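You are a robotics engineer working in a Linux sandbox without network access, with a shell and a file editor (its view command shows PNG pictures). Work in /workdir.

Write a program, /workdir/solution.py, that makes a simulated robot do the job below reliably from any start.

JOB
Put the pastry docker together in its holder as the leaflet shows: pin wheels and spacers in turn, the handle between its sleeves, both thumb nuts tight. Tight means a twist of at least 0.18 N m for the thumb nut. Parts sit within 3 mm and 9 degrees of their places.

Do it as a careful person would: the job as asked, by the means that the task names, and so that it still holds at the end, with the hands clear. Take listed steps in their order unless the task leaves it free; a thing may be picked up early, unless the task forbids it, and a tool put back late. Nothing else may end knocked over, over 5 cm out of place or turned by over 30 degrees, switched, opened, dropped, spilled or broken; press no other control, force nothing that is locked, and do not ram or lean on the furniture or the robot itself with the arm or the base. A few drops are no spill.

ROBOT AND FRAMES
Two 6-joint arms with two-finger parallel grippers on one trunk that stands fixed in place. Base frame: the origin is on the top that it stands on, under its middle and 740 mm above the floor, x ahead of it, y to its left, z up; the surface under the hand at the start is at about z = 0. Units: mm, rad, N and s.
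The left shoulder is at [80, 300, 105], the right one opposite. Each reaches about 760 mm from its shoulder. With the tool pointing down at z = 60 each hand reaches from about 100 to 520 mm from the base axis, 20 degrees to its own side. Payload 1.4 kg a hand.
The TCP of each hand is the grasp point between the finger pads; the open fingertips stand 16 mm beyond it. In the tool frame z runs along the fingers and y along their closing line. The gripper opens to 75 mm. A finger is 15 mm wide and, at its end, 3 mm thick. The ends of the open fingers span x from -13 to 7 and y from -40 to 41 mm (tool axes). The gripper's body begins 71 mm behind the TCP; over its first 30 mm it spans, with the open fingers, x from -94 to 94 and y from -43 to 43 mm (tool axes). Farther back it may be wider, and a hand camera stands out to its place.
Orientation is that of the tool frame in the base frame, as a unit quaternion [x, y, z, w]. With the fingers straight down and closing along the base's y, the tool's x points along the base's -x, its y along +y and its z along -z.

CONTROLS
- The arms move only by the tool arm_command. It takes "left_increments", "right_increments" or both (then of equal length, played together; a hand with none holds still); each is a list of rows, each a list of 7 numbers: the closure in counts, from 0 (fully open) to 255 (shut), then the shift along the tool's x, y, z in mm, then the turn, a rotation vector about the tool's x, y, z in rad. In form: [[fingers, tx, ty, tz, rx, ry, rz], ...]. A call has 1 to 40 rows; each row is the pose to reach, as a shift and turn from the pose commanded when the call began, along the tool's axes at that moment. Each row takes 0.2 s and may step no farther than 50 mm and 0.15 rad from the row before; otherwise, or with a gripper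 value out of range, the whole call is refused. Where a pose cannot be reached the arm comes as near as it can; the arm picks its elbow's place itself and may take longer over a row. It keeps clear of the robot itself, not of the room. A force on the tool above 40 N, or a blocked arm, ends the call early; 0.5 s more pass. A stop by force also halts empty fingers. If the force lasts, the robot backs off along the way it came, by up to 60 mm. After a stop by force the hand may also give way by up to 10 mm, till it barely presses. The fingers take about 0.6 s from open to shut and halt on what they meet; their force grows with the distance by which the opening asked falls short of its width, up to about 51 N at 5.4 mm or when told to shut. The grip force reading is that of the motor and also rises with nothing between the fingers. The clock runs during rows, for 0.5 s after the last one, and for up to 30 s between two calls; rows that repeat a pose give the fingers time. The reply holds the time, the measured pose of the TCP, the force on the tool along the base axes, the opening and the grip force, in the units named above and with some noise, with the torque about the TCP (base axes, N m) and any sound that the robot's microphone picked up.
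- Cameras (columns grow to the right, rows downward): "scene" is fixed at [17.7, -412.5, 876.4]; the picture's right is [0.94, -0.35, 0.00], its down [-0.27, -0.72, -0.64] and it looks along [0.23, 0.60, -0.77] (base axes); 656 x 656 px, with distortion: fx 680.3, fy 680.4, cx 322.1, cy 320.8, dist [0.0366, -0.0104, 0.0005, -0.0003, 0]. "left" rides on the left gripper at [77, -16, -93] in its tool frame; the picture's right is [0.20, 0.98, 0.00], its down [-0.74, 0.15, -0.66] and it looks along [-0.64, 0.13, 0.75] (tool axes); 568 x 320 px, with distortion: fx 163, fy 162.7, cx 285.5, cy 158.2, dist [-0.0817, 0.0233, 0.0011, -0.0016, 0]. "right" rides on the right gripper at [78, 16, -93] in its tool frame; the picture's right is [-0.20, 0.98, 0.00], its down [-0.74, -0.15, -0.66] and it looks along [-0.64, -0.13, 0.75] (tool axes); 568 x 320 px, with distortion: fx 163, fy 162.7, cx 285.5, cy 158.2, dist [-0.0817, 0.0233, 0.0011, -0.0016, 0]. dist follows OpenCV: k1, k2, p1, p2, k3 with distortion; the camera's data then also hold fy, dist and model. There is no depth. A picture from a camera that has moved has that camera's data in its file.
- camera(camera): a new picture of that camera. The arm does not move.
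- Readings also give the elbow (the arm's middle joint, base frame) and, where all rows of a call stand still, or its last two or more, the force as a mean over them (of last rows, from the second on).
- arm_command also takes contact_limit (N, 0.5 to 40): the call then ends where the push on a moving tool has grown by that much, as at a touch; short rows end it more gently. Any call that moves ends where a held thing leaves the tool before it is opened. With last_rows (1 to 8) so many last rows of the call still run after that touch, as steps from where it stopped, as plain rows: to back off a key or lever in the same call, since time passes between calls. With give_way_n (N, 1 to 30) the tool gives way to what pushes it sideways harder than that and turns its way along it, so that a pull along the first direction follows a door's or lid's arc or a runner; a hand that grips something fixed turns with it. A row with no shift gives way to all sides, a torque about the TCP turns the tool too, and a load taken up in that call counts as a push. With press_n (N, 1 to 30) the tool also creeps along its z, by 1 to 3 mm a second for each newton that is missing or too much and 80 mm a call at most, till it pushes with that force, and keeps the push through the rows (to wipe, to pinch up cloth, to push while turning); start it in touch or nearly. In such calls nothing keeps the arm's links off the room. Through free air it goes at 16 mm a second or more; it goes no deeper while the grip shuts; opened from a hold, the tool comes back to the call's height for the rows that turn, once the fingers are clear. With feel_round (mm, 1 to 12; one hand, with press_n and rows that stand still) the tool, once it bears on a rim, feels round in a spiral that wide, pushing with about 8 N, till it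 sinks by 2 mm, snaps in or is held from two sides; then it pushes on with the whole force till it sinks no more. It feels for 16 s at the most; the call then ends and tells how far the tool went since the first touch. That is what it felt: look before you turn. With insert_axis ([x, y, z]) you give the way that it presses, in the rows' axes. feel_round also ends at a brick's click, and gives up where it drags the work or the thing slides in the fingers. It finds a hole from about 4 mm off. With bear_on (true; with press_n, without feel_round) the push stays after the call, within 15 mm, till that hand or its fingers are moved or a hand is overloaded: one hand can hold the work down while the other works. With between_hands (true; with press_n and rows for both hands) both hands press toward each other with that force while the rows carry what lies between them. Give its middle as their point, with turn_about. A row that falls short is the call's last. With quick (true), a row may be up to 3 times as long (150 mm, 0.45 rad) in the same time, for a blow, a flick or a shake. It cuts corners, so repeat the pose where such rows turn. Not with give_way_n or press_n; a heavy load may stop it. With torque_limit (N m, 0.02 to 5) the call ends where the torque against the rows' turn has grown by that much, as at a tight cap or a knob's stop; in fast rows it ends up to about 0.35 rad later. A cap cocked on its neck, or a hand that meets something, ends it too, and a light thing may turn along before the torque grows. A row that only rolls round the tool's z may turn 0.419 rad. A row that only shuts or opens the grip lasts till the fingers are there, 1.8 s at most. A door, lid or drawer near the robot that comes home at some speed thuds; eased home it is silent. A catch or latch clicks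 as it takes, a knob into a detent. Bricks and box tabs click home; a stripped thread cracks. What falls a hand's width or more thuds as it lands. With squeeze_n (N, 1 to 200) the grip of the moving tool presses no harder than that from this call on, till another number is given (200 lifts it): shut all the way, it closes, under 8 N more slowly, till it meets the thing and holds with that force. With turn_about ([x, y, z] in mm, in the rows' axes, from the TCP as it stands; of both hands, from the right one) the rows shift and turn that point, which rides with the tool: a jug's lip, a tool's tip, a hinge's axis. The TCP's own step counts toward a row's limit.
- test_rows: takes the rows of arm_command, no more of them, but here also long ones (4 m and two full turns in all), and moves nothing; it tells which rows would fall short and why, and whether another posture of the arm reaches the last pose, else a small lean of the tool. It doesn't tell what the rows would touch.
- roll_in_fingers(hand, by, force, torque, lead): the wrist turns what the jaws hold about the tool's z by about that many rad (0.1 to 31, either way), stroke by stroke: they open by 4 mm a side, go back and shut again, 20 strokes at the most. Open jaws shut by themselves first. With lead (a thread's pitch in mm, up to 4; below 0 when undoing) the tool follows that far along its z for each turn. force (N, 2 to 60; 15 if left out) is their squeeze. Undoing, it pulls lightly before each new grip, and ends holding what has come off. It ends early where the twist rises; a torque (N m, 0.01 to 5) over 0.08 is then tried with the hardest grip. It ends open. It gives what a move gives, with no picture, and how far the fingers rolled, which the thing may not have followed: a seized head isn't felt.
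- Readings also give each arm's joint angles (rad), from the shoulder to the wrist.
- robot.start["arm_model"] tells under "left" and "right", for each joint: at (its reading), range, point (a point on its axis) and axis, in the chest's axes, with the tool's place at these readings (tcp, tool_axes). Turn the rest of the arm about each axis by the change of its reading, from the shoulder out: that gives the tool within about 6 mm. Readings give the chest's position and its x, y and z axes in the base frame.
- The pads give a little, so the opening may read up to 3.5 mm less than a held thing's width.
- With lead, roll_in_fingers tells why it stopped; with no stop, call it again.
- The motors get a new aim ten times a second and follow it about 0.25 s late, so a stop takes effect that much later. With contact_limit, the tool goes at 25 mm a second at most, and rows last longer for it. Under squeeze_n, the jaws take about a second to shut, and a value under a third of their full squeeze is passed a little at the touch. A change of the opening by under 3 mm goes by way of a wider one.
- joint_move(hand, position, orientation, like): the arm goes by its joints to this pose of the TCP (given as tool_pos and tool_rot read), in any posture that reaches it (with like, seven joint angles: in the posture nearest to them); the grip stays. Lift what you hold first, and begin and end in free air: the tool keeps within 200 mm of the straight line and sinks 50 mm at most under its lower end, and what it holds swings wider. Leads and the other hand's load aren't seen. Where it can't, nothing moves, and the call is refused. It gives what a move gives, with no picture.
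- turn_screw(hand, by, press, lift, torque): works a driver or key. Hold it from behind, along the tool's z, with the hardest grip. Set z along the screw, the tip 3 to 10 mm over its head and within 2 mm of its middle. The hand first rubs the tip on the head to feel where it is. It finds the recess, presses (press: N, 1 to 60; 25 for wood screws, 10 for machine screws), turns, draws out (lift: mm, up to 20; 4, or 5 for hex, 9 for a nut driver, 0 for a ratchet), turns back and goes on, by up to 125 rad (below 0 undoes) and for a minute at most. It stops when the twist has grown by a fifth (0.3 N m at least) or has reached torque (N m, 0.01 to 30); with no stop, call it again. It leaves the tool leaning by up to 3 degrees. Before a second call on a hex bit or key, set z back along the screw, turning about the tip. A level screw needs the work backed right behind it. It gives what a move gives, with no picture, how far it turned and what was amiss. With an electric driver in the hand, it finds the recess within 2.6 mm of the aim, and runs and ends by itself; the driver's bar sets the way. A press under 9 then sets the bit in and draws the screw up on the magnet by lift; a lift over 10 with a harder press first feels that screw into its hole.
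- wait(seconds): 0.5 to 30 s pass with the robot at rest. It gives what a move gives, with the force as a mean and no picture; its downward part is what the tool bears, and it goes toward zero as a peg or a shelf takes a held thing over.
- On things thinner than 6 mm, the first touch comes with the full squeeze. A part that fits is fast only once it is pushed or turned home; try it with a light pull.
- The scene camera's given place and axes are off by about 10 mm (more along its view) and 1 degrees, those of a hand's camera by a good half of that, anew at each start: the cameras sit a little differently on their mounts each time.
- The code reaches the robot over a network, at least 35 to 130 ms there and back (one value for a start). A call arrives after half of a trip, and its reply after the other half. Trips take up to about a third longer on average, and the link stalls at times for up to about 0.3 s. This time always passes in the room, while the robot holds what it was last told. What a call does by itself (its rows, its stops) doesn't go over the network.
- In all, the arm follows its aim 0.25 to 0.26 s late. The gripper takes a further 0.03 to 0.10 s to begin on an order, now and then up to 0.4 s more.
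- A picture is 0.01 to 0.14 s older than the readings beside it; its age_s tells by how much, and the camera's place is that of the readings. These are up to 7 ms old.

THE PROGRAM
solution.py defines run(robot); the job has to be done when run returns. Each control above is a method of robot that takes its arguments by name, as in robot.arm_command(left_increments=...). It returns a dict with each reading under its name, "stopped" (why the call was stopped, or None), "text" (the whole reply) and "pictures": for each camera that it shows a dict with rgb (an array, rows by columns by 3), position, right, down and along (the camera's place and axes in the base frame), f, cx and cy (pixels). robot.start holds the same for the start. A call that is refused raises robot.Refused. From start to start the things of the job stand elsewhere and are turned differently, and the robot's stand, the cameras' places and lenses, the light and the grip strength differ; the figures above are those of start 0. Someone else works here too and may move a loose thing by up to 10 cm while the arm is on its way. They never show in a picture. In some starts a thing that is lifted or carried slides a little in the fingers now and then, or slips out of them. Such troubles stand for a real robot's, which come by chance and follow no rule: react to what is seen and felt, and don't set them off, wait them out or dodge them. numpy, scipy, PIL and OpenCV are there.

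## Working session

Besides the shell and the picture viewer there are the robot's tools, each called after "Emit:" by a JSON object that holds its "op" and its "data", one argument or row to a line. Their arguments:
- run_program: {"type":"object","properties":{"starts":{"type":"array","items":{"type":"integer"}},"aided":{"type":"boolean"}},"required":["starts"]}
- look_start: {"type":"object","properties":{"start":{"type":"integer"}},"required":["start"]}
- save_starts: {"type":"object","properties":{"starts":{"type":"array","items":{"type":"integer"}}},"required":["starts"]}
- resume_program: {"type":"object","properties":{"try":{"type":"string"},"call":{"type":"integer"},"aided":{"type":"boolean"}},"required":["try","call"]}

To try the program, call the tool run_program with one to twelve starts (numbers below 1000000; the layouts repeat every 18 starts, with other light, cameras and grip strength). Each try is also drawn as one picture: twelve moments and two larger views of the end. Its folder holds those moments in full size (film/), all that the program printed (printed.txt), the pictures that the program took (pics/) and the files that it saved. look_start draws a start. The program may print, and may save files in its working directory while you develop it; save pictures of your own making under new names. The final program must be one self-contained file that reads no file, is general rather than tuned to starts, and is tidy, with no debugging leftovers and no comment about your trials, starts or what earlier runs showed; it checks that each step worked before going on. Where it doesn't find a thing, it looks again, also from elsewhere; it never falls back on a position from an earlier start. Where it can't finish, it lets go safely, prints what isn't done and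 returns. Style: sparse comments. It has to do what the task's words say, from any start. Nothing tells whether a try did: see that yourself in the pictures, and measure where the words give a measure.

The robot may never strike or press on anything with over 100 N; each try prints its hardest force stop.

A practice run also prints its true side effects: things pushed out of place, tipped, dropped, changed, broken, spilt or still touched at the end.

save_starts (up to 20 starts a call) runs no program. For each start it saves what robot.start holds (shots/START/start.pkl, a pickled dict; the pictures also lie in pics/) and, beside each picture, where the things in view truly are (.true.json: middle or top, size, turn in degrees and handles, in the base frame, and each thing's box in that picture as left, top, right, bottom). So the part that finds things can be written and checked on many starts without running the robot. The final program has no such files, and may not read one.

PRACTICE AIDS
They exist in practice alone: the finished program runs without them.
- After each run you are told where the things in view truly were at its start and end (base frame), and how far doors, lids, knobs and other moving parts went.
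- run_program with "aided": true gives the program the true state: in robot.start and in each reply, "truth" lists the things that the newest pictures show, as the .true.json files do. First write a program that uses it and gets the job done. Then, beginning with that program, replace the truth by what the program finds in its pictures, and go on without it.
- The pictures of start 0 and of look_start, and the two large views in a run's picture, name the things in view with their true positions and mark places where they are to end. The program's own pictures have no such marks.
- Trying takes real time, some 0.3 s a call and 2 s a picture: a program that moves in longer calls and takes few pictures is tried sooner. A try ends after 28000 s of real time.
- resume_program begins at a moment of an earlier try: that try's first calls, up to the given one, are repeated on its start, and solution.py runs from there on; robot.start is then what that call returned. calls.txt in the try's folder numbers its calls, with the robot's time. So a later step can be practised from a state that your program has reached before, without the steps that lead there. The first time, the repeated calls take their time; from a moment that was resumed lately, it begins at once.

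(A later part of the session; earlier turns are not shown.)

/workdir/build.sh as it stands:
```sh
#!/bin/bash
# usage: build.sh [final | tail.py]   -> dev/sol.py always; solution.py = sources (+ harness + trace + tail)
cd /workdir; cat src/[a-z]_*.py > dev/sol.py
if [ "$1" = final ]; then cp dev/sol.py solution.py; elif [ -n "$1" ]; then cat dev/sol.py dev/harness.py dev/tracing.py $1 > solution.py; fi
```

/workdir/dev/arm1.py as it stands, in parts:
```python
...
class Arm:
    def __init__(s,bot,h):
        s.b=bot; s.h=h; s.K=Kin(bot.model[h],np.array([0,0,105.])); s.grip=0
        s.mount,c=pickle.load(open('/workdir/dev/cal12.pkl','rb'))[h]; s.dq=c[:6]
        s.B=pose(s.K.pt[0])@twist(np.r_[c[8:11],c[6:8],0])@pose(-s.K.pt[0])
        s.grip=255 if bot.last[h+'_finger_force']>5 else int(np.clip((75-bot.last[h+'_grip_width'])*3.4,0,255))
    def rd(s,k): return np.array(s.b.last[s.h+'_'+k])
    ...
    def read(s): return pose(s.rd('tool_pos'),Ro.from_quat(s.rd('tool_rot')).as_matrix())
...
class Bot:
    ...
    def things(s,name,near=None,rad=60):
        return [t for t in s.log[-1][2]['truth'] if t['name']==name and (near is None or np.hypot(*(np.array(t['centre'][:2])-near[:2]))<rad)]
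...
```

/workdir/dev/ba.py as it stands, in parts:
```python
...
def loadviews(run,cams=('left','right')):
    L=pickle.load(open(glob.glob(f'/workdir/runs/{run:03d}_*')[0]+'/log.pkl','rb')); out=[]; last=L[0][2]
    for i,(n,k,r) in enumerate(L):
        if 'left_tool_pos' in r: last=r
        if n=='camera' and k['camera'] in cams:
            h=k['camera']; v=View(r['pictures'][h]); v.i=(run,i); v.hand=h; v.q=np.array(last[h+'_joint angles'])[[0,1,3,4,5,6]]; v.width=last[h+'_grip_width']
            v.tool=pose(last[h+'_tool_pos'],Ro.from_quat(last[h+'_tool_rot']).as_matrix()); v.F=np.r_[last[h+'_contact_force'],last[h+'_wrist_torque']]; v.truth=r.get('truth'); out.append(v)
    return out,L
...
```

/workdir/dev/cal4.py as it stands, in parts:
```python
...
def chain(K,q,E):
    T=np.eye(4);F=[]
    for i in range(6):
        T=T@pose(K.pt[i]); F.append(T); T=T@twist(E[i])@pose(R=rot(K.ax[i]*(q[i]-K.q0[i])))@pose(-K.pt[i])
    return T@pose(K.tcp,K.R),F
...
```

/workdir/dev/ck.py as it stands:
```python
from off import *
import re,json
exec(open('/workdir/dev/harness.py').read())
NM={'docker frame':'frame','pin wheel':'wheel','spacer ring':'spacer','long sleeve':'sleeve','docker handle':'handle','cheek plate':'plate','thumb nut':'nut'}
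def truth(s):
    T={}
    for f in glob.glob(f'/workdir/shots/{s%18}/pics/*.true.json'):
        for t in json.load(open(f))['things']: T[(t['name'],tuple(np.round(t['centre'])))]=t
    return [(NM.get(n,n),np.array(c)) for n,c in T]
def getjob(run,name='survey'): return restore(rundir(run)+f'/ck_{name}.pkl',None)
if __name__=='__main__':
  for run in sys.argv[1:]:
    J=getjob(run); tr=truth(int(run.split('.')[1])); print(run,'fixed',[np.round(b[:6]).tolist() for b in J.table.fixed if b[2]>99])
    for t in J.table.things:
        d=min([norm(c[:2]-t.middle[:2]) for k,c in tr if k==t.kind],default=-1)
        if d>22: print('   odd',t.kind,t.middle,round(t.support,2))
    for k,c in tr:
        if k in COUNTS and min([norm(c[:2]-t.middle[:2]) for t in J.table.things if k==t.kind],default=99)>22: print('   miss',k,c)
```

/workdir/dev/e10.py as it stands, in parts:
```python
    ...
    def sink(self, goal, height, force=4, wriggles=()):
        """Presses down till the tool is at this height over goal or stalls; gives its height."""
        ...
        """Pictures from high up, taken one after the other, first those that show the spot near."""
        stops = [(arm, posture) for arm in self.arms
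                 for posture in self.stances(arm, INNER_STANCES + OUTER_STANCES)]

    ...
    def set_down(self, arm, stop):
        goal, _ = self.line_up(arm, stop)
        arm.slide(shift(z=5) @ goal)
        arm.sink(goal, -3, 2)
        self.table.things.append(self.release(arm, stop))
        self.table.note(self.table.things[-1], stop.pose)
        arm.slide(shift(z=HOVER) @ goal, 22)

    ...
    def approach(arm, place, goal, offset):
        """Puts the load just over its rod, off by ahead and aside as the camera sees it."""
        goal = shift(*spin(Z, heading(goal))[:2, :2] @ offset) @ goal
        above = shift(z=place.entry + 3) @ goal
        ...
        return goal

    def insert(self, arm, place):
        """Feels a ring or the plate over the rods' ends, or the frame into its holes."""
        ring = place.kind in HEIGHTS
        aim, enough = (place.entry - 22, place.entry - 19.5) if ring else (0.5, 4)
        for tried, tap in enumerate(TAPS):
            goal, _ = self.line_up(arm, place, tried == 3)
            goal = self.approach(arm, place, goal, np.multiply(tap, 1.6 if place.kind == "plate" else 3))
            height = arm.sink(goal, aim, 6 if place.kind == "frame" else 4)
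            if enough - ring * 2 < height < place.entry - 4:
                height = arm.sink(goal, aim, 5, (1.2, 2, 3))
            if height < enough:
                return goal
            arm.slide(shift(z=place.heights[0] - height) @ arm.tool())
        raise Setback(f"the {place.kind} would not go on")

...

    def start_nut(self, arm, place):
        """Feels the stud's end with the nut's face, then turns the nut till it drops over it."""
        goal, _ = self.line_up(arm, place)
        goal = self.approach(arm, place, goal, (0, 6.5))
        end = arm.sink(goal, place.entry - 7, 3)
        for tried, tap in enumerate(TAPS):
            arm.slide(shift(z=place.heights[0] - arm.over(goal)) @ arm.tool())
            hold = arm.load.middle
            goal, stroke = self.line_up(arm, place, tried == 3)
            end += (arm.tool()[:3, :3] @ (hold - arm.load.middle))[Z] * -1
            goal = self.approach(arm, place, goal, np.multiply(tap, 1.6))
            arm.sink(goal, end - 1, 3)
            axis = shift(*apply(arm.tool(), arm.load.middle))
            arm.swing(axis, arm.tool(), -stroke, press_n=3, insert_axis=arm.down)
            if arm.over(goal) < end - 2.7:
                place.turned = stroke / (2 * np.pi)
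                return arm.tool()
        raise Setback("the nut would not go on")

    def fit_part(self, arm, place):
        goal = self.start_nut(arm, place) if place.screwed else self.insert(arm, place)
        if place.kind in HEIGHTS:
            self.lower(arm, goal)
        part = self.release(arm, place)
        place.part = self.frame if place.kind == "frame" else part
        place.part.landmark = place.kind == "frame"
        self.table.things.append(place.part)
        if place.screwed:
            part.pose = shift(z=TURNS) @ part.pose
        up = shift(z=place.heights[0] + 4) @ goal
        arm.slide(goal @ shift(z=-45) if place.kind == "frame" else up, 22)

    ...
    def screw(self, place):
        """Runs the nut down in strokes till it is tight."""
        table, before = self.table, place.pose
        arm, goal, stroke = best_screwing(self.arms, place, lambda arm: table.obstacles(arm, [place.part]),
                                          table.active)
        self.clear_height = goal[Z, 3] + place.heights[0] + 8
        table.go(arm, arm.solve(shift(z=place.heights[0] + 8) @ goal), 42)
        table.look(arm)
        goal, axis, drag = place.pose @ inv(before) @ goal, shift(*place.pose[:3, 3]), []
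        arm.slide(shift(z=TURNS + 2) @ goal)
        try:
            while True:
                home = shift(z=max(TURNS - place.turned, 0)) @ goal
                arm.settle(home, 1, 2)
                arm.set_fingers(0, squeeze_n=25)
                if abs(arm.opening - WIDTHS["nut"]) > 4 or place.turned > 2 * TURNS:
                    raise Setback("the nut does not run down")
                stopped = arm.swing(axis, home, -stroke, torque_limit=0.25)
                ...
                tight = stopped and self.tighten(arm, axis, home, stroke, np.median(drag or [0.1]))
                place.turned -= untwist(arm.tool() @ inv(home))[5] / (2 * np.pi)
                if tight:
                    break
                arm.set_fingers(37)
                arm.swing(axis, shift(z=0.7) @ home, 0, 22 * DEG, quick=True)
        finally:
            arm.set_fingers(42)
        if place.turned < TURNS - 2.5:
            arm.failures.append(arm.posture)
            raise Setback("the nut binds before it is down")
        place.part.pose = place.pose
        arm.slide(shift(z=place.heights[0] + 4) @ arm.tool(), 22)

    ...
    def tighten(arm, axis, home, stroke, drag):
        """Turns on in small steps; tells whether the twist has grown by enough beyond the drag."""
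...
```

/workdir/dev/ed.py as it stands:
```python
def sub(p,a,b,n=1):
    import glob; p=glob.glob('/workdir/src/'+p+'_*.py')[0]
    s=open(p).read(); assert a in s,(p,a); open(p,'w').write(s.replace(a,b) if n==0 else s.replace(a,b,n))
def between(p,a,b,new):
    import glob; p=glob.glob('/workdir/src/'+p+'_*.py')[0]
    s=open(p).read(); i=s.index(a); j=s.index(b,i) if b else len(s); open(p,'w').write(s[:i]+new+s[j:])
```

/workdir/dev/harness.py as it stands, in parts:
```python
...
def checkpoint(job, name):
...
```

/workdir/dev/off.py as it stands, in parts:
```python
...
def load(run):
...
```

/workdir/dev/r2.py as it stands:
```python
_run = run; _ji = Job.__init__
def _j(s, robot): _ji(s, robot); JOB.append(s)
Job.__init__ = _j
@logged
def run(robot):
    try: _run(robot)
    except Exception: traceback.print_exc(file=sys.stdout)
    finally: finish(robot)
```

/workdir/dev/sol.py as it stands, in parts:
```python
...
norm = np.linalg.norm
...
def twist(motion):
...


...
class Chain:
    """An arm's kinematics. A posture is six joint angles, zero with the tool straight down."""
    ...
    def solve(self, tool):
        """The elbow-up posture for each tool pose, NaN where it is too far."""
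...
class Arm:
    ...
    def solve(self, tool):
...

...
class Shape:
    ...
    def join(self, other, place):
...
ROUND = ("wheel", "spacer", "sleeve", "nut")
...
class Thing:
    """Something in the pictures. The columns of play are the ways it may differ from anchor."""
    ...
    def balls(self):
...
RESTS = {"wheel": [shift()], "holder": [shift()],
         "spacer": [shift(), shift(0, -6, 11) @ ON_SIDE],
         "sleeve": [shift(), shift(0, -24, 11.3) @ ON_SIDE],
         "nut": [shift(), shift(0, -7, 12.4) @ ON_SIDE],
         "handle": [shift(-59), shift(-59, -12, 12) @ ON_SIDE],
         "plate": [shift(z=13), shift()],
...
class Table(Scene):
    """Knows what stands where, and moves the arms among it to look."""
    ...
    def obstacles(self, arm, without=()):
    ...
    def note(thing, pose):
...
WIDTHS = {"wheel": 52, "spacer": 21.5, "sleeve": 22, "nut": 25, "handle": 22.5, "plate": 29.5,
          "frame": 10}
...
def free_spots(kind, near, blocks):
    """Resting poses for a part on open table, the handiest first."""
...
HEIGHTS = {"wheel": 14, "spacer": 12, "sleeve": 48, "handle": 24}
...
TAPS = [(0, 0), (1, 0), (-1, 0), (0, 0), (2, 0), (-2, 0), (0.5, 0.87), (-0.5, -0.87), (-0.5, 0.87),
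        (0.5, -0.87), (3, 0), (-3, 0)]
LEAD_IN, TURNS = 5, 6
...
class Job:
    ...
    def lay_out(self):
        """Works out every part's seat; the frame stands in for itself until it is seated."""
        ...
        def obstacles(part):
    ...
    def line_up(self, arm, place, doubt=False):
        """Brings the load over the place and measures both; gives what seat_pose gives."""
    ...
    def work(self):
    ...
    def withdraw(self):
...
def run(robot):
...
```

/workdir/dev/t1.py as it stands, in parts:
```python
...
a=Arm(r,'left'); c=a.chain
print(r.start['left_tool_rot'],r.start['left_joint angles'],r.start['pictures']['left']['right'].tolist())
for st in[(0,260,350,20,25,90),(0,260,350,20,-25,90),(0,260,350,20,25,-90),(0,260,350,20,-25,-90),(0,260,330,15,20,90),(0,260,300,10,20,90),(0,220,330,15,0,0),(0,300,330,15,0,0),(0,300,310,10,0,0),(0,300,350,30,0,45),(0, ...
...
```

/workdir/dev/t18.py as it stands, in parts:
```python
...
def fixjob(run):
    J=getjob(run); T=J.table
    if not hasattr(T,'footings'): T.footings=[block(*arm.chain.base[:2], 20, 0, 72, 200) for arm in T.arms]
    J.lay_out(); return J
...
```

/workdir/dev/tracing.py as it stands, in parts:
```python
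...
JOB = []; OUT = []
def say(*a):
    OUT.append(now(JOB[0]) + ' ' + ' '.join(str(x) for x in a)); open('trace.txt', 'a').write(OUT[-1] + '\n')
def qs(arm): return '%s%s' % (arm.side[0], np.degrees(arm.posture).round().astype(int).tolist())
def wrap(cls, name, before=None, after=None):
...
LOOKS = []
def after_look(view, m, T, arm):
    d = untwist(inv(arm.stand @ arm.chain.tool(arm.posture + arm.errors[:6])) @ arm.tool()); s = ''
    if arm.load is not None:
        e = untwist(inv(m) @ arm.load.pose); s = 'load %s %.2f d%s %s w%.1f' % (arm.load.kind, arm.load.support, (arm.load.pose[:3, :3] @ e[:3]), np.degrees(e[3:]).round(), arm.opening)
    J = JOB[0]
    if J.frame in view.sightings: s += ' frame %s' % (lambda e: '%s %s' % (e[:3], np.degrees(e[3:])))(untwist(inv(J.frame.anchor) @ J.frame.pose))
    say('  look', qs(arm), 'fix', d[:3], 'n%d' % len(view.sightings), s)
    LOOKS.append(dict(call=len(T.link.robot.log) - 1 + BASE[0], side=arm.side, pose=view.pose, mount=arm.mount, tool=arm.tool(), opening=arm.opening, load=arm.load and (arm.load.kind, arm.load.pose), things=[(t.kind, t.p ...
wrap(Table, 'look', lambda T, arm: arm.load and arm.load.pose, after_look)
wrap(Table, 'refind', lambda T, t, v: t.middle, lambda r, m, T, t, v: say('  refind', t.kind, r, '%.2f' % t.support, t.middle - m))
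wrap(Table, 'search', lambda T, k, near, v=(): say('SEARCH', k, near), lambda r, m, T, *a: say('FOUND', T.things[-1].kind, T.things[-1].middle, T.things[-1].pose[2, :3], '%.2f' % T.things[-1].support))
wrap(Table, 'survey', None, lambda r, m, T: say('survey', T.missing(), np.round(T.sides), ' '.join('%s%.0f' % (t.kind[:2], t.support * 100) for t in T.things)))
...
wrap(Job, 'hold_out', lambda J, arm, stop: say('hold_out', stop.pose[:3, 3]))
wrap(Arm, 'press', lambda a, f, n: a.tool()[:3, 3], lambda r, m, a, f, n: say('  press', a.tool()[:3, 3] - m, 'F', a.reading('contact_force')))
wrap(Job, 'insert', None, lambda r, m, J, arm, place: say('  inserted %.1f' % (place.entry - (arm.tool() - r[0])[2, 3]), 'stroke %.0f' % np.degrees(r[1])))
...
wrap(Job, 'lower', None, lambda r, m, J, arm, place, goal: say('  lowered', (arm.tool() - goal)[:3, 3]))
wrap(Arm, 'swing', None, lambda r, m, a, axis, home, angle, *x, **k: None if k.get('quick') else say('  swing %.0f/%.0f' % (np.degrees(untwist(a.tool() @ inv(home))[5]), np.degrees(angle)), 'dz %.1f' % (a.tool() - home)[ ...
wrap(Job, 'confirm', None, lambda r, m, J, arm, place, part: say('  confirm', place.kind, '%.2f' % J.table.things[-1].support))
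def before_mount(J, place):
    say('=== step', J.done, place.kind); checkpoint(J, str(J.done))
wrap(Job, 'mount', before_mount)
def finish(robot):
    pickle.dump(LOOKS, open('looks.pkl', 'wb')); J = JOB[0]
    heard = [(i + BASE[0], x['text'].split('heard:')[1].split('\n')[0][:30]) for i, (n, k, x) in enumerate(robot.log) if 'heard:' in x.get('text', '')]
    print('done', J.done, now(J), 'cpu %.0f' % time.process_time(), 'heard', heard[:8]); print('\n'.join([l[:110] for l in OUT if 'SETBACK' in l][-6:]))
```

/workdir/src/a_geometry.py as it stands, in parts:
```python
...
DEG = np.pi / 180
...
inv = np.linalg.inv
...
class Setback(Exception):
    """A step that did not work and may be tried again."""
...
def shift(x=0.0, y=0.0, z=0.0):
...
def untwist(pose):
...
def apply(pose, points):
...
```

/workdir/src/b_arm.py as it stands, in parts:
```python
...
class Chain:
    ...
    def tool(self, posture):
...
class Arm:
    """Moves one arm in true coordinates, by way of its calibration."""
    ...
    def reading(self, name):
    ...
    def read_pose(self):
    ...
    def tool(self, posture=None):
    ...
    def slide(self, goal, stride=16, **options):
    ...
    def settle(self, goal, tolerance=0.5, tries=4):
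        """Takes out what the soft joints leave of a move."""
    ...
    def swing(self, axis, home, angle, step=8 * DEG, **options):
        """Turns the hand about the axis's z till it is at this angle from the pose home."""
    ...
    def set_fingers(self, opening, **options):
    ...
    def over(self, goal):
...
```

```bash
cd /workdir/dev; cat > e11.py <<'E'
from ed import *
between('i','    def start_nut','    def fit_part','''    def start_nut(self, arm, place):
        """Feels the stud's end with the nut's face, then turns the nut till it drops over it."""
        goal = self.approach(arm, place, self.line_up(arm, place)[0], (0, 6.5))
        arm.sink(goal, place.entry - 8, 3)
        end = arm.read_pose[Z, 3]
        for tried, tap in enumerate(TAPS):
            arm.slide(shift(z=place.heights[0] - arm.over(goal)) @ arm.tool())
            goal, stroke = self.line_up(arm, place, tried == 3)
            goal = self.approach(arm, place, goal, np.multiply(tap, 1.6))
            arm.sink(goal, place.entry - 1, 3)
            axis, start = shift(*apply(arm.tool(), arm.load.middle)), arm.tool()
            arm.swing(axis, start, -stroke, press_n=3, insert_axis=arm.down)
            if arm.read_pose[Z, 3] < end - 2.7:
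                place.turned = stroke / (2 * np.pi)
                return arm.tool()
            arm.swing(axis, start, 0)
        raise Setback("the nut would not go on")

''')
sub('i','if enough - ring * 2 < height < place.entry - 4:','if aim + 1 < height < place.entry - 4:')
sub('i','''        ring = place.kind in HEIGHTS
        aim, enough = (place.entry - 22, place.entry - 19.5) if ring else (0.5, 4)''','''        aim, enough = (place.entry - 22, place.entry - 19.5) if place.kind in HEIGHTS else (0.5, 4)''')
sub('i','arm.sink(goal, -3, 2)','arm.sink(goal, -1, 3)')
between('i','        arm.slide(shift(z=TURNS + 2) @ goal)','        if place.turned < TURNS - 2.5','''        arm.slide(shift(z=TURNS + 1) @ goal)
        tight = False
        try:
            while not tight:
                place.part.pose = shift(z=max(TURNS - place.turned, 0)) @ place.pose
                home = place.part.pose @ inv(place.pose) @ goal
                arm.set_fingers(37)
                arm.swing(axis, home, 0, 22 * DEG, quick=True)
                arm.settle(home, 1.3, 2)
                arm.set_fingers(0, squeeze_n=25)
                if abs(arm.opening - WIDTHS["nut"]) > 4 or place.turned > 2 * TURNS:
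                    raise Setback("the nut does not run down")
                if arm.swing(axis, home, -stroke, torque_limit=0.25):
                    tight = self.tighten(arm, axis, home, stroke, np.median(drag or [0.1]))
                else:
                    drag.append(arm.reading("wrist_torque")[Z])
                place.turned -= untwist(arm.tool() @ inv(home))[5] / (2 * np.pi)
        finally:
            arm.set_fingers(42)
''')
sub('i','''        place.part.pose = place.pose
        arm.slide(shift(z=place.heights[0] + 4) @ arm.tool(), 22)''','''        place.part.pose = place.pose
        arm.slide(shift(z=place.heights[0] + 4) @ arm.tool(), 22)''')
sub('g','''        stops = [(arm, posture) for arm in self.arms
''','''        stops = [(arm, posture) for arm in self.arms if arm.load is None
''')
s=open('tracing.py').read()
i=s.index("wrap(Arm, 'press'"); j=s.index("wrap(Arm, 'swing'")
s=s[:i]+'''wrap(Arm, 'sink', lambda a, g, *x: (a.over(g), len(a.link.robot.log)), lambda r, m, a, g, h, *x: say('  sink %.1f -> %.1f (aim %.1f)' % (m[0], r, h), x, (a.tool() - g)[:2, 3], 'n%d' % (len(a.link.robot.log) - m[1]), 'rz %.1f' % a.read_pose[2, 3], 'F', a.reading('contact_force'), 'w%.1f' % a.opening))
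wrap(Job, 'approach', None, lambda r, m, arm, place, goal, off: say('  approach', np.round(off, 1), (arm.tool() - r)[:2, 3]))
wrap(Job, 'lower', None, lambda r, m, J, arm, goal: say('  lowered', (arm.tool() - goal)[:3, 3]))
wrap(Job, 'screw', lambda J, p: say('screw'), lambda r, m, J, p: say('  screwed %.2f' % p.turned))
'''+s[j:]
s=s.replace("""lambda r, m, J, arm, place, part: say('  confirm', place.kind, '%.2f' % J.table.things[-1].support))""","""lambda r, m, J, place: say('  confirm', place.kind, '%.2f' % place.part.support))""")
s=s.replace("'dz %.1f' % (a.tool() - home)[2, 3],","'dz %.1f' % (a.tool() - home)[2, 3], 'rz %.1f' % a.read_pose[2, 3],")
s=s.replace("def after_look(view, m, T, arm):","def after_look(view, m, T, arm, doubt=False):").replace("lambda T, arm: arm.load and arm.load.pose","lambda T, arm, doubt=False: arm.load and arm.load.pose")
s=s.replace("say('FOUND', T.things[-1].kind,","say('FOUND', r, T.things[-1].kind,")
s=s.replace("def finish(robot):","""_cmd = Arm.command
def _c(a, *x, **k):
    r = _cmd(a, *x, **k)
    for l in a.link.reply['text'].split('\\n'):
        if JOB and ('out of reach' in l or 'heard' in l): say('NOTE', l[:160])
    return r
Arm.command = _c
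def finish(robot):""")
s=s.replace("print('\\n'.join([l[:110] for l in OUT if 'SETBACK' in l][-6:]))","print('\\n'.join([l[:90] for l in OUT if 'SETBACK' in l][-4:]))")
open('tracing.py','w').write(s)
s=open('t18.py').read()
s=s.replace("J=getjob(run); T=J.table","J=getjob(run,'0' if run.startswith('25') else 'survey'); T=J.table\n    for a in T.arms: a.failures=[]")
open('t18.py','w').write(s)
E
python3 e11.py; cd ..; ./build.sh; ls runs | grep 024; cd dev; (timeout 550 python3 t18.py 25.1 25.12 $(ls ../runs | grep 024 | head -4 | sed 's/024_start/24./') > /tmp/a.txt 2>&1 & timeout 550 python3 t18.py $(ls ../runs | grep 024 | tail -5 | sed 's/024_start/24./') > /tmp/b.txt 2>&1; wait); cat /tmp/a.txt /tmp/b.txt | cut -c1-170
```

```text
024_start1
024_start10
024_start11
024_start12
024_start13
024_start17
024_start5
024_start8
024_start9
25.1 holder [249.7 313.2]
  room: spacer [165.4 235.2   6. ] -> [215. 180.] r t32 q[ 80  43 -19 -57   1  -6]
  make_room 4s
  frame  [337. -19.] r t26 q[ 46  19  13 -45  26  58] | r t64 q[ 86   2  49 -63 -60  99] 13 st0 RELAY [260. -30.  55.] -90 3.6s
  frame  [260. -30.] l t28 q[-59   6  -1 -25  16  26] | l t28 q[ 23 -28  33 -18 -20 -51] 15 st0  0.1s
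  handle [129.  41.] r t36 q[ 73  -2  45 -76  22  43] | r t36 q[ 72  36 -23 -51   5  17] 18 st0  0.2s
  plate  [344. 389.] l t24 q[ 18  -6  46 -54  17  84] | l t24 q[  4 -34  32 -12  17  84] 6 st0  0.2s
  nut    [393. 197.] l t32 q[-10   7  34 -61 -19 -39] | l t32 q[ -1 -27  25 -11  30  56] 16 st6  0.5s
  nut    [350. 270.] l t32 q[-16   4  36 -44  33  73] | l t32 q[-18 -27  25  -9  31  58] 15 st6  0.2s
25.12 holder [278.  -25.1]
  make_room 3s
  frame  [ 441. -321.] r t33 q[-11  25   6 -22  32  99] | r t57 q[ 78   3  53 -74 -54 107] 12 st0  0.1s
  handle [ 283. -246.] r t20 q[  13   -3   41  -34  -20 -103] | r t20 q[ 38   0  21 -32  16  46] 14 st0  0.2s
  plate  [368.  39.] r t16 q[ 46  38 -15 -37   7  18] | r t16 q[ 49  13 -10 -15  11  35] 11 st0  0.3s
  nut    [448. -85.] l t32 q[-46  44 -20 -58  -1   5] | l t32 q[-62  11  -8 -21  26  61] 21 st7  0.7s
  nut    [ 215. -135.] r t32 q[ 57 -19  55 -54 -26 -59] | r t32 q[ 38   4   0 -16  30  59] 21 st7  0.4s
24.1 holder [249.4 312.9]
  room: spacer [165.5 235.2   6. ] -> [215. 180.] r t32 q[ 80  43 -19 -57   1  -7]
  room: sleeve [272.8 155.5  24. ] -> [305. 180.] l t24 q[-34 -12  48 -55   4   4]
  room: nut [306.6 289.7   7. ] -> [350. 270.] l t24 q[ -1 -13  52 -58   1  -5]
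  make_room 6s
  frame  [337. -19.] r t26 q[ 46  19  13 -45  26  58] | r t64 q[ 86   2  49 -63 -60  99] 13 st0 RELAY [260. -30.  55.] -90 3.5s
  frame  [260. -30.] l t28 q[-59   6  -1 -25  16  26] | l t28 q[ 23 -27  33 -18 -20 -51] 15 st0  0.1s
  handle [130.  41.] r t36 q[ 73  -2  45 -76  22  42] | r t36 q[ 72  36 -23 -51   5  17] 18 st0  0.2s
  plate  [344. 389.] l t24 q[ 18  -6  46 -54  17  84] | l t24 q[  4 -34  32 -12  17  84] 6 st0  0.2s
  nut    [393. 197.] l t32 q[-10   8  34 -61 -19 -40] | l t32 q[ -1 -27  25 -11  30  56] 16 st6  0.5s
  nut    [350. 270.] l t32 q[-16   4  36 -44  33  74] | l t32 q[-18 -27  25  -9  30  58] 15 st6  0.3s
24.10 holder [ 276.7 -125. ]
  room: sleeve [ 294.1 -235.9   24. ] -> [ 215. -225.] r t16 q[ 15  -8  42 -50  -2   1]
  room: nut [ 304.2 -289.9    7. ] -> [ 350. -225.] r t16 q[  2  -6  44 -53  -3  -2]
  make_room 5s
  frame  [ 459. -437.] r t26 q[-22  33  -6 -21  24 106] | r t64 q[ 84  16  32 -59 -64 105] 11 st0 RELAY [260.  40.  55.] -90 3.5s
  frame  [260.  40.] l t28 q[-44  -4   7 -26 -21 -42] | l t28 q[-59  26 -21 -33 -15 -26] 16 st0  0.1s
  handle [ 209. -388.] r t22 q[-26 -33  61 -48   9  58] | r t22 q[ 23 -19  36 -34  14  71] 9 st0  0.2s
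  plate  [412. -76.] r t24 q[ 30  24   9 -54   9  27] | r t24 q[ 33  -5  10 -18  19  59] 12 st0  0.2s
  nut    [ 427. -211.] r t24 q[ 11  17  20 -57  11  32] | r t24 q[ 37   2   0 -11  21  70] 19 st7  0.3s
  nut    [ 350. -225.] r t24 q[  9   9  28 -41  22  84] | r t24 q[ 27  -6   9 -13  20  64] 21 st7  0.2s
24.11 holder [282.3 172.6]
  room: nut [275.7  49.7   7. ] -> [215.  45.] l t24 q[-50   6  34 -63  -1  -6]
  make_room 3s
  frame  [ 432. -130.] r t40 q[ 21  16  24 -64  29  46] | r t50 q[ 82  42 -10 -41 -52 103] 14 st0  0.1s
  handle [165. -87.] r t22 q[  63    9   29  -21  -19 -107] | r t22 q[ 63  28 -14 -35  -2  28] 9 st0  0.3s
  plate  [469. 210.] l t24 q[-10  33  -5 -32 -22 -79] | l t24 q[-25  -8  13 -15 -21 -66] 9 st0  0.2s
  nut    [215.  45.] l t40 q[-69  -9  53 -78  24  29] | l t40 q[-43 -17  20 -18  39  65] 20 st7  0.6s
  nut    [340.  87.] l t16 q[-39  17  19 -51   5  10] | l t16 q[-37  -2   4 -12  13  48] 19 st7  0.4s
24.12 holder [278.6 -25.3]
  room: nut [326.6 -69.1   7. ] -> [ 215. -135.] r t16 q[ 40  17  18 -46 -10 -46]
  make_room 5s
  frame  [ 441. -321.] r t33 q[-11  25   6 -22  32  99] | r t57 q[ 78   3  53 -74 -55 107] 12 st0  0.1s
  handle [ 283. -246.] r t20 q[  13   -3   41  -34  -20 -104] | r t20 q[ 37  -1  21 -32  16  46] 14 st0  0.2s
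  plate  [369.  38.] l t32 q[-33  26   4 -40 -33 -72] | l t32 q[-51   9  -3 -34 -21 -31] 15 st0  0.3s
  nut    [449. -86.] l t32 q[-46  44 -21 -58  -1   5] | l t32 q[-62  11  -8 -21  26  61] 21 st7  0.7s
  nut    [ 215. -135.] r t32 q[ 57 -19  56 -54 -26 -59] | r t32 q[ 37   4   0 -16  30  59] 21 st7  0.5s
24.13 holder [289.1 -32.4]
  room: nut [ 282.4 -165.7    7. ] -> [ 215. -135.] r t16 q[ 31  -3  41 -52   6  20]
  make_room 4s
  frame  [ 451. -341.] r t40 q[-14  27   5 -24  39  98] | r t50 q[ 76   1  49 -66 -47 109] 12 st0  0.1s
  wheel  [171. 222.] l t28 q[  3   2  51 -29 -19  40] | l t28 q[ -69    7   11  -27   25 -112] 11 st0  0.2s
  handle [ 288. -274.] r t35 q[ -6  -7  47 -43  34  80] | r t35 q[ 30  -7  30 -41  30  52] 16 st0  0.2s
  plate  [376.  41.] l t32 q[-31  27   4 -38 -31 -72] | l t32 q[-49  12  -6 -29 -21 -35] 15 st0  0.3s
  nut    [ 386. -220.] r t32 q[ 14   1  42 -74   1  -1] | r t32 q[ 45  12  -8 -20  28  53] 21 st7  0.5s
  nut    [ 215. -135.] r t32 q[ 56 -23  59 -61 -20 -39] | r t32 q[ 38   4   0 -17  29  61] 21 st7  0.3s
24.17 holder [284.  272.3]
  room: sleeve [332.1 241.7  24. ] -> [215. 180.] l t16 q[-11   0  35 -50   1  14]
  room: nut [293.6 144.9   7. ] -> [350. 180.] l t24 q[-31  -5  45 -62  -5  -3]
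  make_room 5s
  frame  [447. -54.] r t33 q[ 31  28   2 -52  26  55] | r t57 q[ 86  14  30 -54 -57 103] 13 st0 RELAY [260.  40.  55.] -90 4.8s
  frame  [260.  40.] l t28 q[-50  -7  12 -29   7  23] | l t28 q[  8 -24  31 -28 -18 -31] 17 st0  0.1s
  wheel  [189. 290.] l t28 q[ 38  -2  54 -30 -21  46] | l t28 q[ 32 -25  38 -18 -29 108] 11 st0  0.3s
  handle [169. 132.] r t36 q[ 85  30   2 -57 -30 -29] | r t36 q[ 67  36 -22 -52   5  28] 18 st0  0.3s
  plate  [420. 271.] l t20 q[ -6  12  25 -55  -8 -51] | l t20 q[ -6 -21  23 -14 -17 -81] 6 st0  0.2s
  nut    [414. 154.] l t24 q[-18  20  15 -50 -20 -43] | l t24 q[ -6 -14  15 -10  20  67] 18 st7  0.6s
  nut    [350. 180.] l t40 q[ -7  17  23 -32 -42 -96] | l t40 q[-30 -25  26 -23  31  56] 19 st6  0.3s
24.5 holder [273.2 375.4]
  room: nut [252.3 284.8   7. ] -> [215. 270.] l t16 q[ -8 -15  50 -42  16  71]
  make_room 4s
  frame  [410.  82.] r t33 q[ 45  41 -18 -46  25  45] | r t57 q[ 84  14  30 -53 -56  99] 14 st0 RELAY [260.  40.  55.] -90 4.8s
  frame  [260.  40.] l t28 q[-53  -8  11 -32  11  20] | l t28 q[ 33 -16  25 -24 -24 -61] 16 st0  0.2s
  handle [177. 194.] l t29 q[-71   6  40 -33  25   3] | l t29 q[-40 -20  44 -36  28 -50] 15 st0  0.3s
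  plate  [392. 382.] l t20 q[ 10   9  27 -47  19 100] | l t20 q[ 19 -22  24 -20  12  70] 10 st0  0.3s
  nut    [265. 177.] l t40 q[-52   1  40 -37  40 101] | l t40 q[  6 -21  23 -21  38  63] 20 st7  0.7s
  nut    [215. 270.] l t40 q[-43 -29  62 -39  40  85] | l t40 q[ -9 -24  25 -20  38  63] 19 st7  0.3s
24.8 holder [280.  -24.1]
  room: nut [ 262.4 -123.6    7. ] -> [ 215. -135.] l t16 q[-66  43 -22 -38  -6 -22]
  make_room 4s
  FAIL frame no way was found to take the frame
  handle [ 146. -141.] r t22 q[ 68 -13  49 -40 -22 -45] | r t22 q[ 42  -7  28 -40   8  52] 17 st0  0.2s
  plate  [345. -29.] r t52 q[ 28  13  33 -75  44  53] | r t52 q[ 35  -8  24 -50  40  45] 14 st0  0.2s
  nut    [ 215. -135.] r t32 q[ 58 -17  55 -54 -27 -51] | r t32 q[ 46  12  -9 -19  27  59] 21 st7  0.5s
  nut    [ 313. -230.] r t40 q[ -2  -3  46 -50  39  78] | r t40 q[ 34   2   4 -20  37  70] 22 st7  0.2s
24.9 holder [290.5 -16.5]
  make_room 4s
  frame  [ 403. -312.] r t26 q[ -6  14  21 -29  25  99] | r t64 q[ 84   3  50 -60 -65 109] 11 st0 RELAY [260. -30.  55.] -90 3.2s
  frame  [260. -30.] l t28 q[-56   4   1 -33  -6   0] | l t28 q[-51   5   8 -40  -8  -4] 19 st0  0.1s
  handle [ 190. -342.] r t15 q[-43 -10  54 -29  10 -40] | r t15 q[  26   -3   28  -29   13 -110] 11 st0  0.1s
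  plate  [437.  50.] l t24 q[-31  33  -6 -44 -20 -38] | l t24 q[-52  17 -14 -22 -19 -32] 15 st0  0.1s
  nut    [ 354. -144.] l t40 q[-49  49 -27 -42 -39 -53] | l t40 q[-63   7  -1 -27  31  61] 22 st7  0.2s
  FAIL nut max() iterable argument is empty
```

```bash
cd /workdir/dev; cat > dry.py <<'E'
"""Dry run of the job logic from a checkpoint with a kinematic fake robot and no vision."""
from ck import *
import random,os
os.chdir('/tmp'); open('trace.txt','w')
import sol
G=vars(sol); exec(open('/workdir/dev/harness.py').read(),G); 
class FakeBot:
    Refused=KeyError
    def __init__(s): s.log=[0]; s.t=0
    def setup(s,J): s.J=J; s.reply=dict(J.table.link.reply); s.reply['text']=''; s.slip=SLIP
    def wait(s,**k): s.log.append(0); return s.reply
    def arm_command(s,press_n=None,insert_axis=None,torque_limit=None,quick=False,squeeze_n=None,**k):
        s.log.append(0); (name,rows),=k.items(); side=name[:-11]; J=s.J; arm=[a for a in J.arms if a.side==side][0]; rows=np.array(rows); assert len(rows)<=40 and np.isfinite(rows).all()
        T=twist(np.vstack([np.zeros(6),rows[:,1:]])); d=untwist(inv(T[:-1])@T[1:]); f=3 if quick else 1
        assert norm(d[:,:3],axis=1).max()<=50*f and norm(d[:,3:],axis=1).max()<=.15*f,('step',np.abs(d).max(0))
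        r=s.reply=dict(s.reply); r['stopped']=None; r['time']+=.2*len(rows)+.6; place=J.places[J.done]
        pose=arm.read_pose@T[-1]; tq=.07
        if torque_limit and place.turned>5.8: pose=arm.read_pose@T[len(T)//2]; r['stopped']='torque'
        elif squeeze_n is None and place.turned>5.8 and len(rows)<3: tq=.6
        if press_n and arm.load is not None:
            p=arm.tool(arm.chain.solve(pose))@arm.load.pose; z=min(apply(p,arm.load.shape.corners)[:,2]); floor=0
            if norm((p-place.pose)[:2,3])<15: floor=min(apply(place.pose,arm.load.shape.corners)[:,2])+((11 if norm((p-place.pose)[:2,3])>2.5 else 6) if place.screwed else 0)
            pose=pose@shift(*np.array(insert_axis)*min(z-floor,2.5*len(rows)))
        q=arm.chain.solve(pose); ja=np.zeros(7); ja[arm.chain.joints]=q*arm.chain.signs+Chain.REST; r[side+'_joint angles']=ja; r[side+'_wrist_torque']=[0,0,tq]
        w=75-rows[-1,0]/3.4
        if rows[-1,0]==255:
            if r[side+'_grip_width']>1 and getattr(s,side,0)!=255:
                t=min([t for t in J.table.things if t.kind in WIDTHS],key=lambda t:norm(t.balls[:,:3]-arm.tool()[:3,3],axis=1).min()+.3*norm(t.middle-arm.tool()[:3,3])*(t.kind in ROUND)-(12 if t.kind==place.kind else 0)); w=WIDTHS[t.kind]
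            else: w=r[side+'_grip_width']
            if arm.load is not None and not press_n and len(rows)>4 and w>1 and random.random()<s.slip: w=0; r['stopped']='left the tool'
        setattr(s,side,rows[-1,0]); r[side+'_grip_width']=w
        return r
class V: sightings={}
def look(T,arm,doubt=False): T.link.robot.log+=[0,0]; arm.load is not None and setattr(arm.load,'support',1); return V()
def search(T,kind,near,views=()):
    p=next(free_spots(kind,near,T.obstacles(None))); t=Thing(kind,p@(inv(RESTS[kind][0])@random.choice(RESTS[kind]) if FALL else np.eye(4)),None); T.note(t,t.pose); T.things.append(t); return True
Table.look=look; Table.refind=lambda T,t,v:True; Table.search=search
class E: support=.9
G['examine']=lambda *a:E
exec(open('/workdir/dev/tracing.py').read().replace("; checkpoint(J, str(J.done))",""),G)
SLIP=float(sys.argv[2]) if len(sys.argv)>2 else 0; FALL=len(sys.argv)>3; random.seed(1)
run=sys.argv[1]; J=getjob(run,'0' if int(run.split('.')[0])>=25 else 'survey'); bot=FakeBot(); T=J.table; T.link.robot=bot
fresh=dict(clear_height=0,unseen=[],giver=None)
for k,v in fresh.items(): J.__dict__.setdefault(k,v)
for a in T.arms: a.failures=[]
J.lay_out(); bot.setup(J); G['JOB'].append(J); t=time.time()
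J.prepare=J.make_room
try: J.work()
except Setback as e: print('STOP',e)
J.withdraw(); print(run,'done',J.done,G['now'](J),'%.0fs'%(time.time()-t)); print('\n'.join(l[:100] for l in G['OUT'] if 'SETBACK' in l))
E
python3 dry.py 25.12; tail -32 /tmp/trace.txt | cut -c1-150; python3 dry.py 25.1 0.06
```

```text
[0 167s] === step 0 frame
[0 167s] pick frame [ 440.9 -321.    24. ] right tilt 33
[3 171s]   look r[-11, 23, -5, -8, 32, 99] fix [0. 0. 0.] n0 Traceback (most recent call last):
  File "/workdir/dev/dry.py", line 48, in <module>
    try: J.work()
         ~~~~~~^^
  File "/workdir/dev/sol.py", line 1870, in work
    self.mount(place)
    ~~~~~~~~~~^^^^^^^
  File "<string>", line 10, in g
  File "/workdir/dev/sol.py", line 1846, in mount
    self.advance(place)
    ~~~~~~~~~~~~^^^^^^^
  File "/workdir/dev/sol.py", line 1833, in advance
    self.pick(arm, part, tool)
    ~~~~~~~~~^^^^^^^^^^^^^^^^^
  File "<string>", line 10, in g
  File "/workdir/dev/sol.py", line 1575, in pick
    before, view, self.clear_height = part.pose, table.look(arm), tool[Z, 3] + HOVER
                                                 ~~~~~~~~~~^^^^^
  File "<string>", line 11, in g
  File "<string>", line 27, in after_look
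AttributeError: 'V' object has no attribute 'pose'
Traceback (most recent call last):
  File "/workdir/dev/dry.py", line 48, in <module>
    try: J.work()
         ~~~~~~^^
  File "/workdir/dev/sol.py", line 1868, in work
    self.prepare()
    ~~~~~~~~~~~~^^
  File "/workdir/dev/sol.py", line 1565, in make_room
    self.pick(arm, part, tool)
    ~~~~~~~~~^^^^^^^^^^^^^^^^^
  File "<string>", line 10, in g
  File "/workdir/dev/sol.py", line 1575, in pick
    before, view, self.clear_height = part.pose, table.look(arm), tool[Z, 3] + HOVER
                                                 ~~~~~~~~~~^^^^^
  File "<string>", line 11, in g
  File "<string>", line 27, in after_look
AttributeError: 'V' object has no attribute 'pose'
```

```bash
cd /workdir/dev; sed -i 's/^class V: sightings={}/class V: sightings={}; pose=None/' dry.py; python3 dry.py 25.12; tail -32 /tmp/trace.txt | cut -c1-150; python3 dry.py 25.1 0.06
```

```text
[378 664s]   approach [0. 0.] [-0. -0.]
[379 665s]   sink 14.0 -> 6.0 (aim 10.0) (3,) [0. 0.] n1 rz 181.6 F [-0.8 -0.8 -2.5] w25.0
[380 668s]   swing -105/-105 dz -0.0 rz 181.8 T 0.07 w25.0 
[384 670s]   look r[54, 1, -4, -17, -25, -54] fix [0. 0. 0.] n0 
[384 670s]   confirm nut 0.90
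[384 670s] screw
[387 675s]   look r[37, 5, -8, -10, 30, 59] fix [ 0. -0. -0.] n0 
[392 682s]   swing -105/-105 dz 0.0 rz 181.6 T 0.07 w25.0 
[396 688s]   swing -105/-105 dz 0.0 rz 181.3 T 0.07 w25.0 
[400 695s]   swing -105/-105 dz -0.0 rz 181.0 T 0.07 w25.0 
[404 702s]   swing -105/-105 dz 0.0 rz 180.7 T 0.07 w25.0 
[408 708s]   swing -105/-105 dz 0.0 rz 180.4 T 0.07 w25.0 
[412 715s]   swing -105/-105 dz -0.0 rz 180.1 T 0.07 w25.0 
[416 721s]   swing -105/-105 dz 0.0 rz 179.8 T 0.07 w25.0 
[420 728s]   swing -105/-105 dz 0.0 rz 179.5 T 0.07 w25.0 
[424 735s]   swing -105/-105 dz -0.0 rz 179.2 T 0.07 w25.0 
[428 741s]   swing -105/-105 dz 0.0 rz 178.9 T 0.07 w25.0 
[432 748s]   swing -105/-105 dz 0.0 rz 178.6 T 0.07 w25.0 
[436 754s]   swing -105/-105 dz 0.0 rz 178.3 T 0.07 w25.0 
[440 761s]   swing -105/-105 dz 0.0 rz 178.1 T 0.07 w25.0 
[444 768s]   swing -105/-105 dz 0.0 rz 177.8 T 0.07 w25.0 
[448 774s]   swing -105/-105 dz 0.0 rz 177.5 T 0.07 w25.0 
[452 781s]   swing -105/-105 dz 0.0 rz 177.2 T 0.07 w25.0 
[456 787s]   swing -105/-105 dz 0.0 rz 176.9 T 0.07 w25.0 
[460 794s]   swing -105/-105 dz -0.0 rz 176.6 T 0.07 w25.0 
[464 801s]   swing -105/-105 dz 0.0 rz 176.3 T 0.07 w25.0 
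[468 807s]   swing -52/-105 dz 0.0 rz 175.4 T 0.07 w25.0 torque
[470 809s]   swing -55/-55 dz 0.0 rz 175.4 T 0.60 w25.0 
[471 810s]   swing -58/-58 dz 0.0 rz 175.4 T 0.60 w25.0 
[473 812s]   screwed 6.00
[475 812s]   look r[46, -7, 7, -31, 1, -5] fix [-0. -0.  0.] n0 
[475 812s]   confirm nut 0.90Traceback (most recent call last):
  File "/workdir/dev/dry.py", line 50, in <module>
    J.withdraw(); print(run,'done',J.done,G['now'](J),'%.0fs'%(time.time()-t)); print('\n'.join(l[:100] for l in G['OUT'] if 'SETBACK' in l))
    ~~~~~~~~~~^^
  File "/workdir/dev/sol.py", line 1876, in withdraw
    self.table.park(self.table.active)
    ~~~~~~~~~~~~~~~^^^^^^^^^^^^^^^^^^^
  File "/workdir/dev/sol.py", line 1177, in park
    self.go(arm, free[0])
    ~~~~~~~^^^^^^^^^^^^^^
  File "/workdir/dev/sol.py", line 1165, in go
    arm.travel(posture, self.obstacles(arm) + [block(0, 0, self.floor, 0, 3000, 3000)], opening)
    ~~~~~~~~~~^^^^^^^^^^^^^^^^^^^^^^^^^^^^^^^^^^^^^^^^^^^^^^^^^^^^^^^^^^^^^^^^^^^^^^^^^^^^^^^^^^
  File "/workdir/dev/sol.py", line 351, in travel
    stopped = self.follow(way[1:])
  File "/workdir/dev/sol.py", line 340, in follow
    stopped = self.command(untwist(inv(self.read_pose) @ tools), **options)
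  File "<string>", line 46, in _c
  File "/workdir/dev/sol.py", line 333, in command
    return self.link.call("arm_command", **{f"{self.side}_increments": rows}, **options)["stopped"]
           ~~~~~~~~~~~~~~^^^^^^^^^^^^^^^^^^^^^^^^^^^^^^^^^^^^^^^^^^^^^^^^^^^^^^^^^^^^^^^
  File "/workdir/dev/sol.py", line 191, in call
    reply = getattr(self.robot, control)(**arguments)
  File "/workdir/dev/dry.py", line 16, in arm_command
    r=s.reply=dict(s.reply); r['stopped']=None; r['time']+=.2*len(rows)+.6; place=J.places[J.done]
                                                                                  ~~~~~~~~^^^^^^^^
IndexError: list index out of range
Traceback (most recent call last):
  File "/workdir/dev/dry.py", line 50, in <module>
    J.withdraw(); print(run,'done',J.done,G['now'](J),'%.0fs'%(time.time()-t)); print('\n'.join(l[:100] for l in G['OUT'] if 'SETBACK' in l))
    ~~~~~~~~~~^^
  File "/workdir/dev/sol.py", line 1876, in withdraw
    self.table.park(self.table.active)
    ~~~~~~~~~~~~~~~^^^^^^^^^^^^^^^^^^^
  File "/workdir/dev/sol.py", line 1177, in park
    self.go(arm, free[0])
    ~~~~~~~^^^^^^^^^^^^^^
  File "/workdir/dev/sol.py", line 1165, in go
    arm.travel(posture, self.obstacles(arm) + [block(0, 0, self.floor, 0, 3000, 3000)], opening)
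    ~~~~~~~~~~^^^^^^^^^^^^^^^^^^^^^^^^^^^^^^^^^^^^^^^^^^^^^^^^^^^^^^^^^^^^^^^^^^^^^^^^^^^^^^^^^^
  File "/workdir/dev/sol.py", line 351, in travel
    stopped = self.follow(way[1:])
  File "/workdir/dev/sol.py", line 340, in follow
    stopped = self.command(untwist(inv(self.read_pose) @ tools), **options)
  File "<string>", line 46, in _c
  File "/workdir/dev/sol.py", line 333, in command
    return self.link.call("arm_command", **{f"{self.side}_increments": rows}, **options)["stopped"]
           ~~~~~~~~~~~~~~^^^^^^^^^^^^^^^^^^^^^^^^^^^^^^^^^^^^^^^^^^^^^^^^^^^^^^^^^^^^^^^
  File "/workdir/dev/sol.py", line 191, in call
    reply = getattr(self.robot, control)(**arguments)
  File "/workdir/dev/dry.py", line 16, in arm_command
    r=s.reply=dict(s.reply); r['stopped']=None; r['time']+=.2*len(rows)+.6; place=J.places[J.done]
                                                                                  ~~~~~~~~^^^^^^^^
IndexError: list index out of range
```

```bash
cd /workdir/dev; wc -l ../src/*.py; sed -i 's/place=J.places\[J.done\]/place=J.places[min(J.done,15)]/' dry.py; python3 dry.py 25.1 0.06 | tail -12; grep -n "^class\|^def" sol.py | awk -F: '{print $2}' | sort | uniq -d
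```

```text
  102 ../src/a_geometry.py
  321 ../src/b_arm.py
  194 ../src/c_view.py
  154 ../src/d_shapes.py
  210 ../src/e_scene.py
  145 ../src/f_find.py
  189 ../src/g_table.py
  173 ../src/h_plan.py
  403 ../src/i_job.py
 1891 total
25.1 done 16 [569 941s] 44s
[140 386s] SETBACK the arm was held up: left the tool < travel<go<line_up<insert<fit_part<advance<mo
[184 437s] SETBACK the arm was held up: left the tool < travel<go<line_up<insert<fit_part<advance<mo
[262 524s] SETBACK the arm was held up: left the tool < travel<go<line_up<insert<fit_part<advance<mo
[272 535s] SETBACK the arm was held up: left the tool < travel<go<line_up<insert<fit_part<advance<mo
```

```bash
cd /workdir; ./build.sh dev/r2.py; python3 -c "import ast;ast.parse(open('solution.py').read())"
```

```text
(no output)
```

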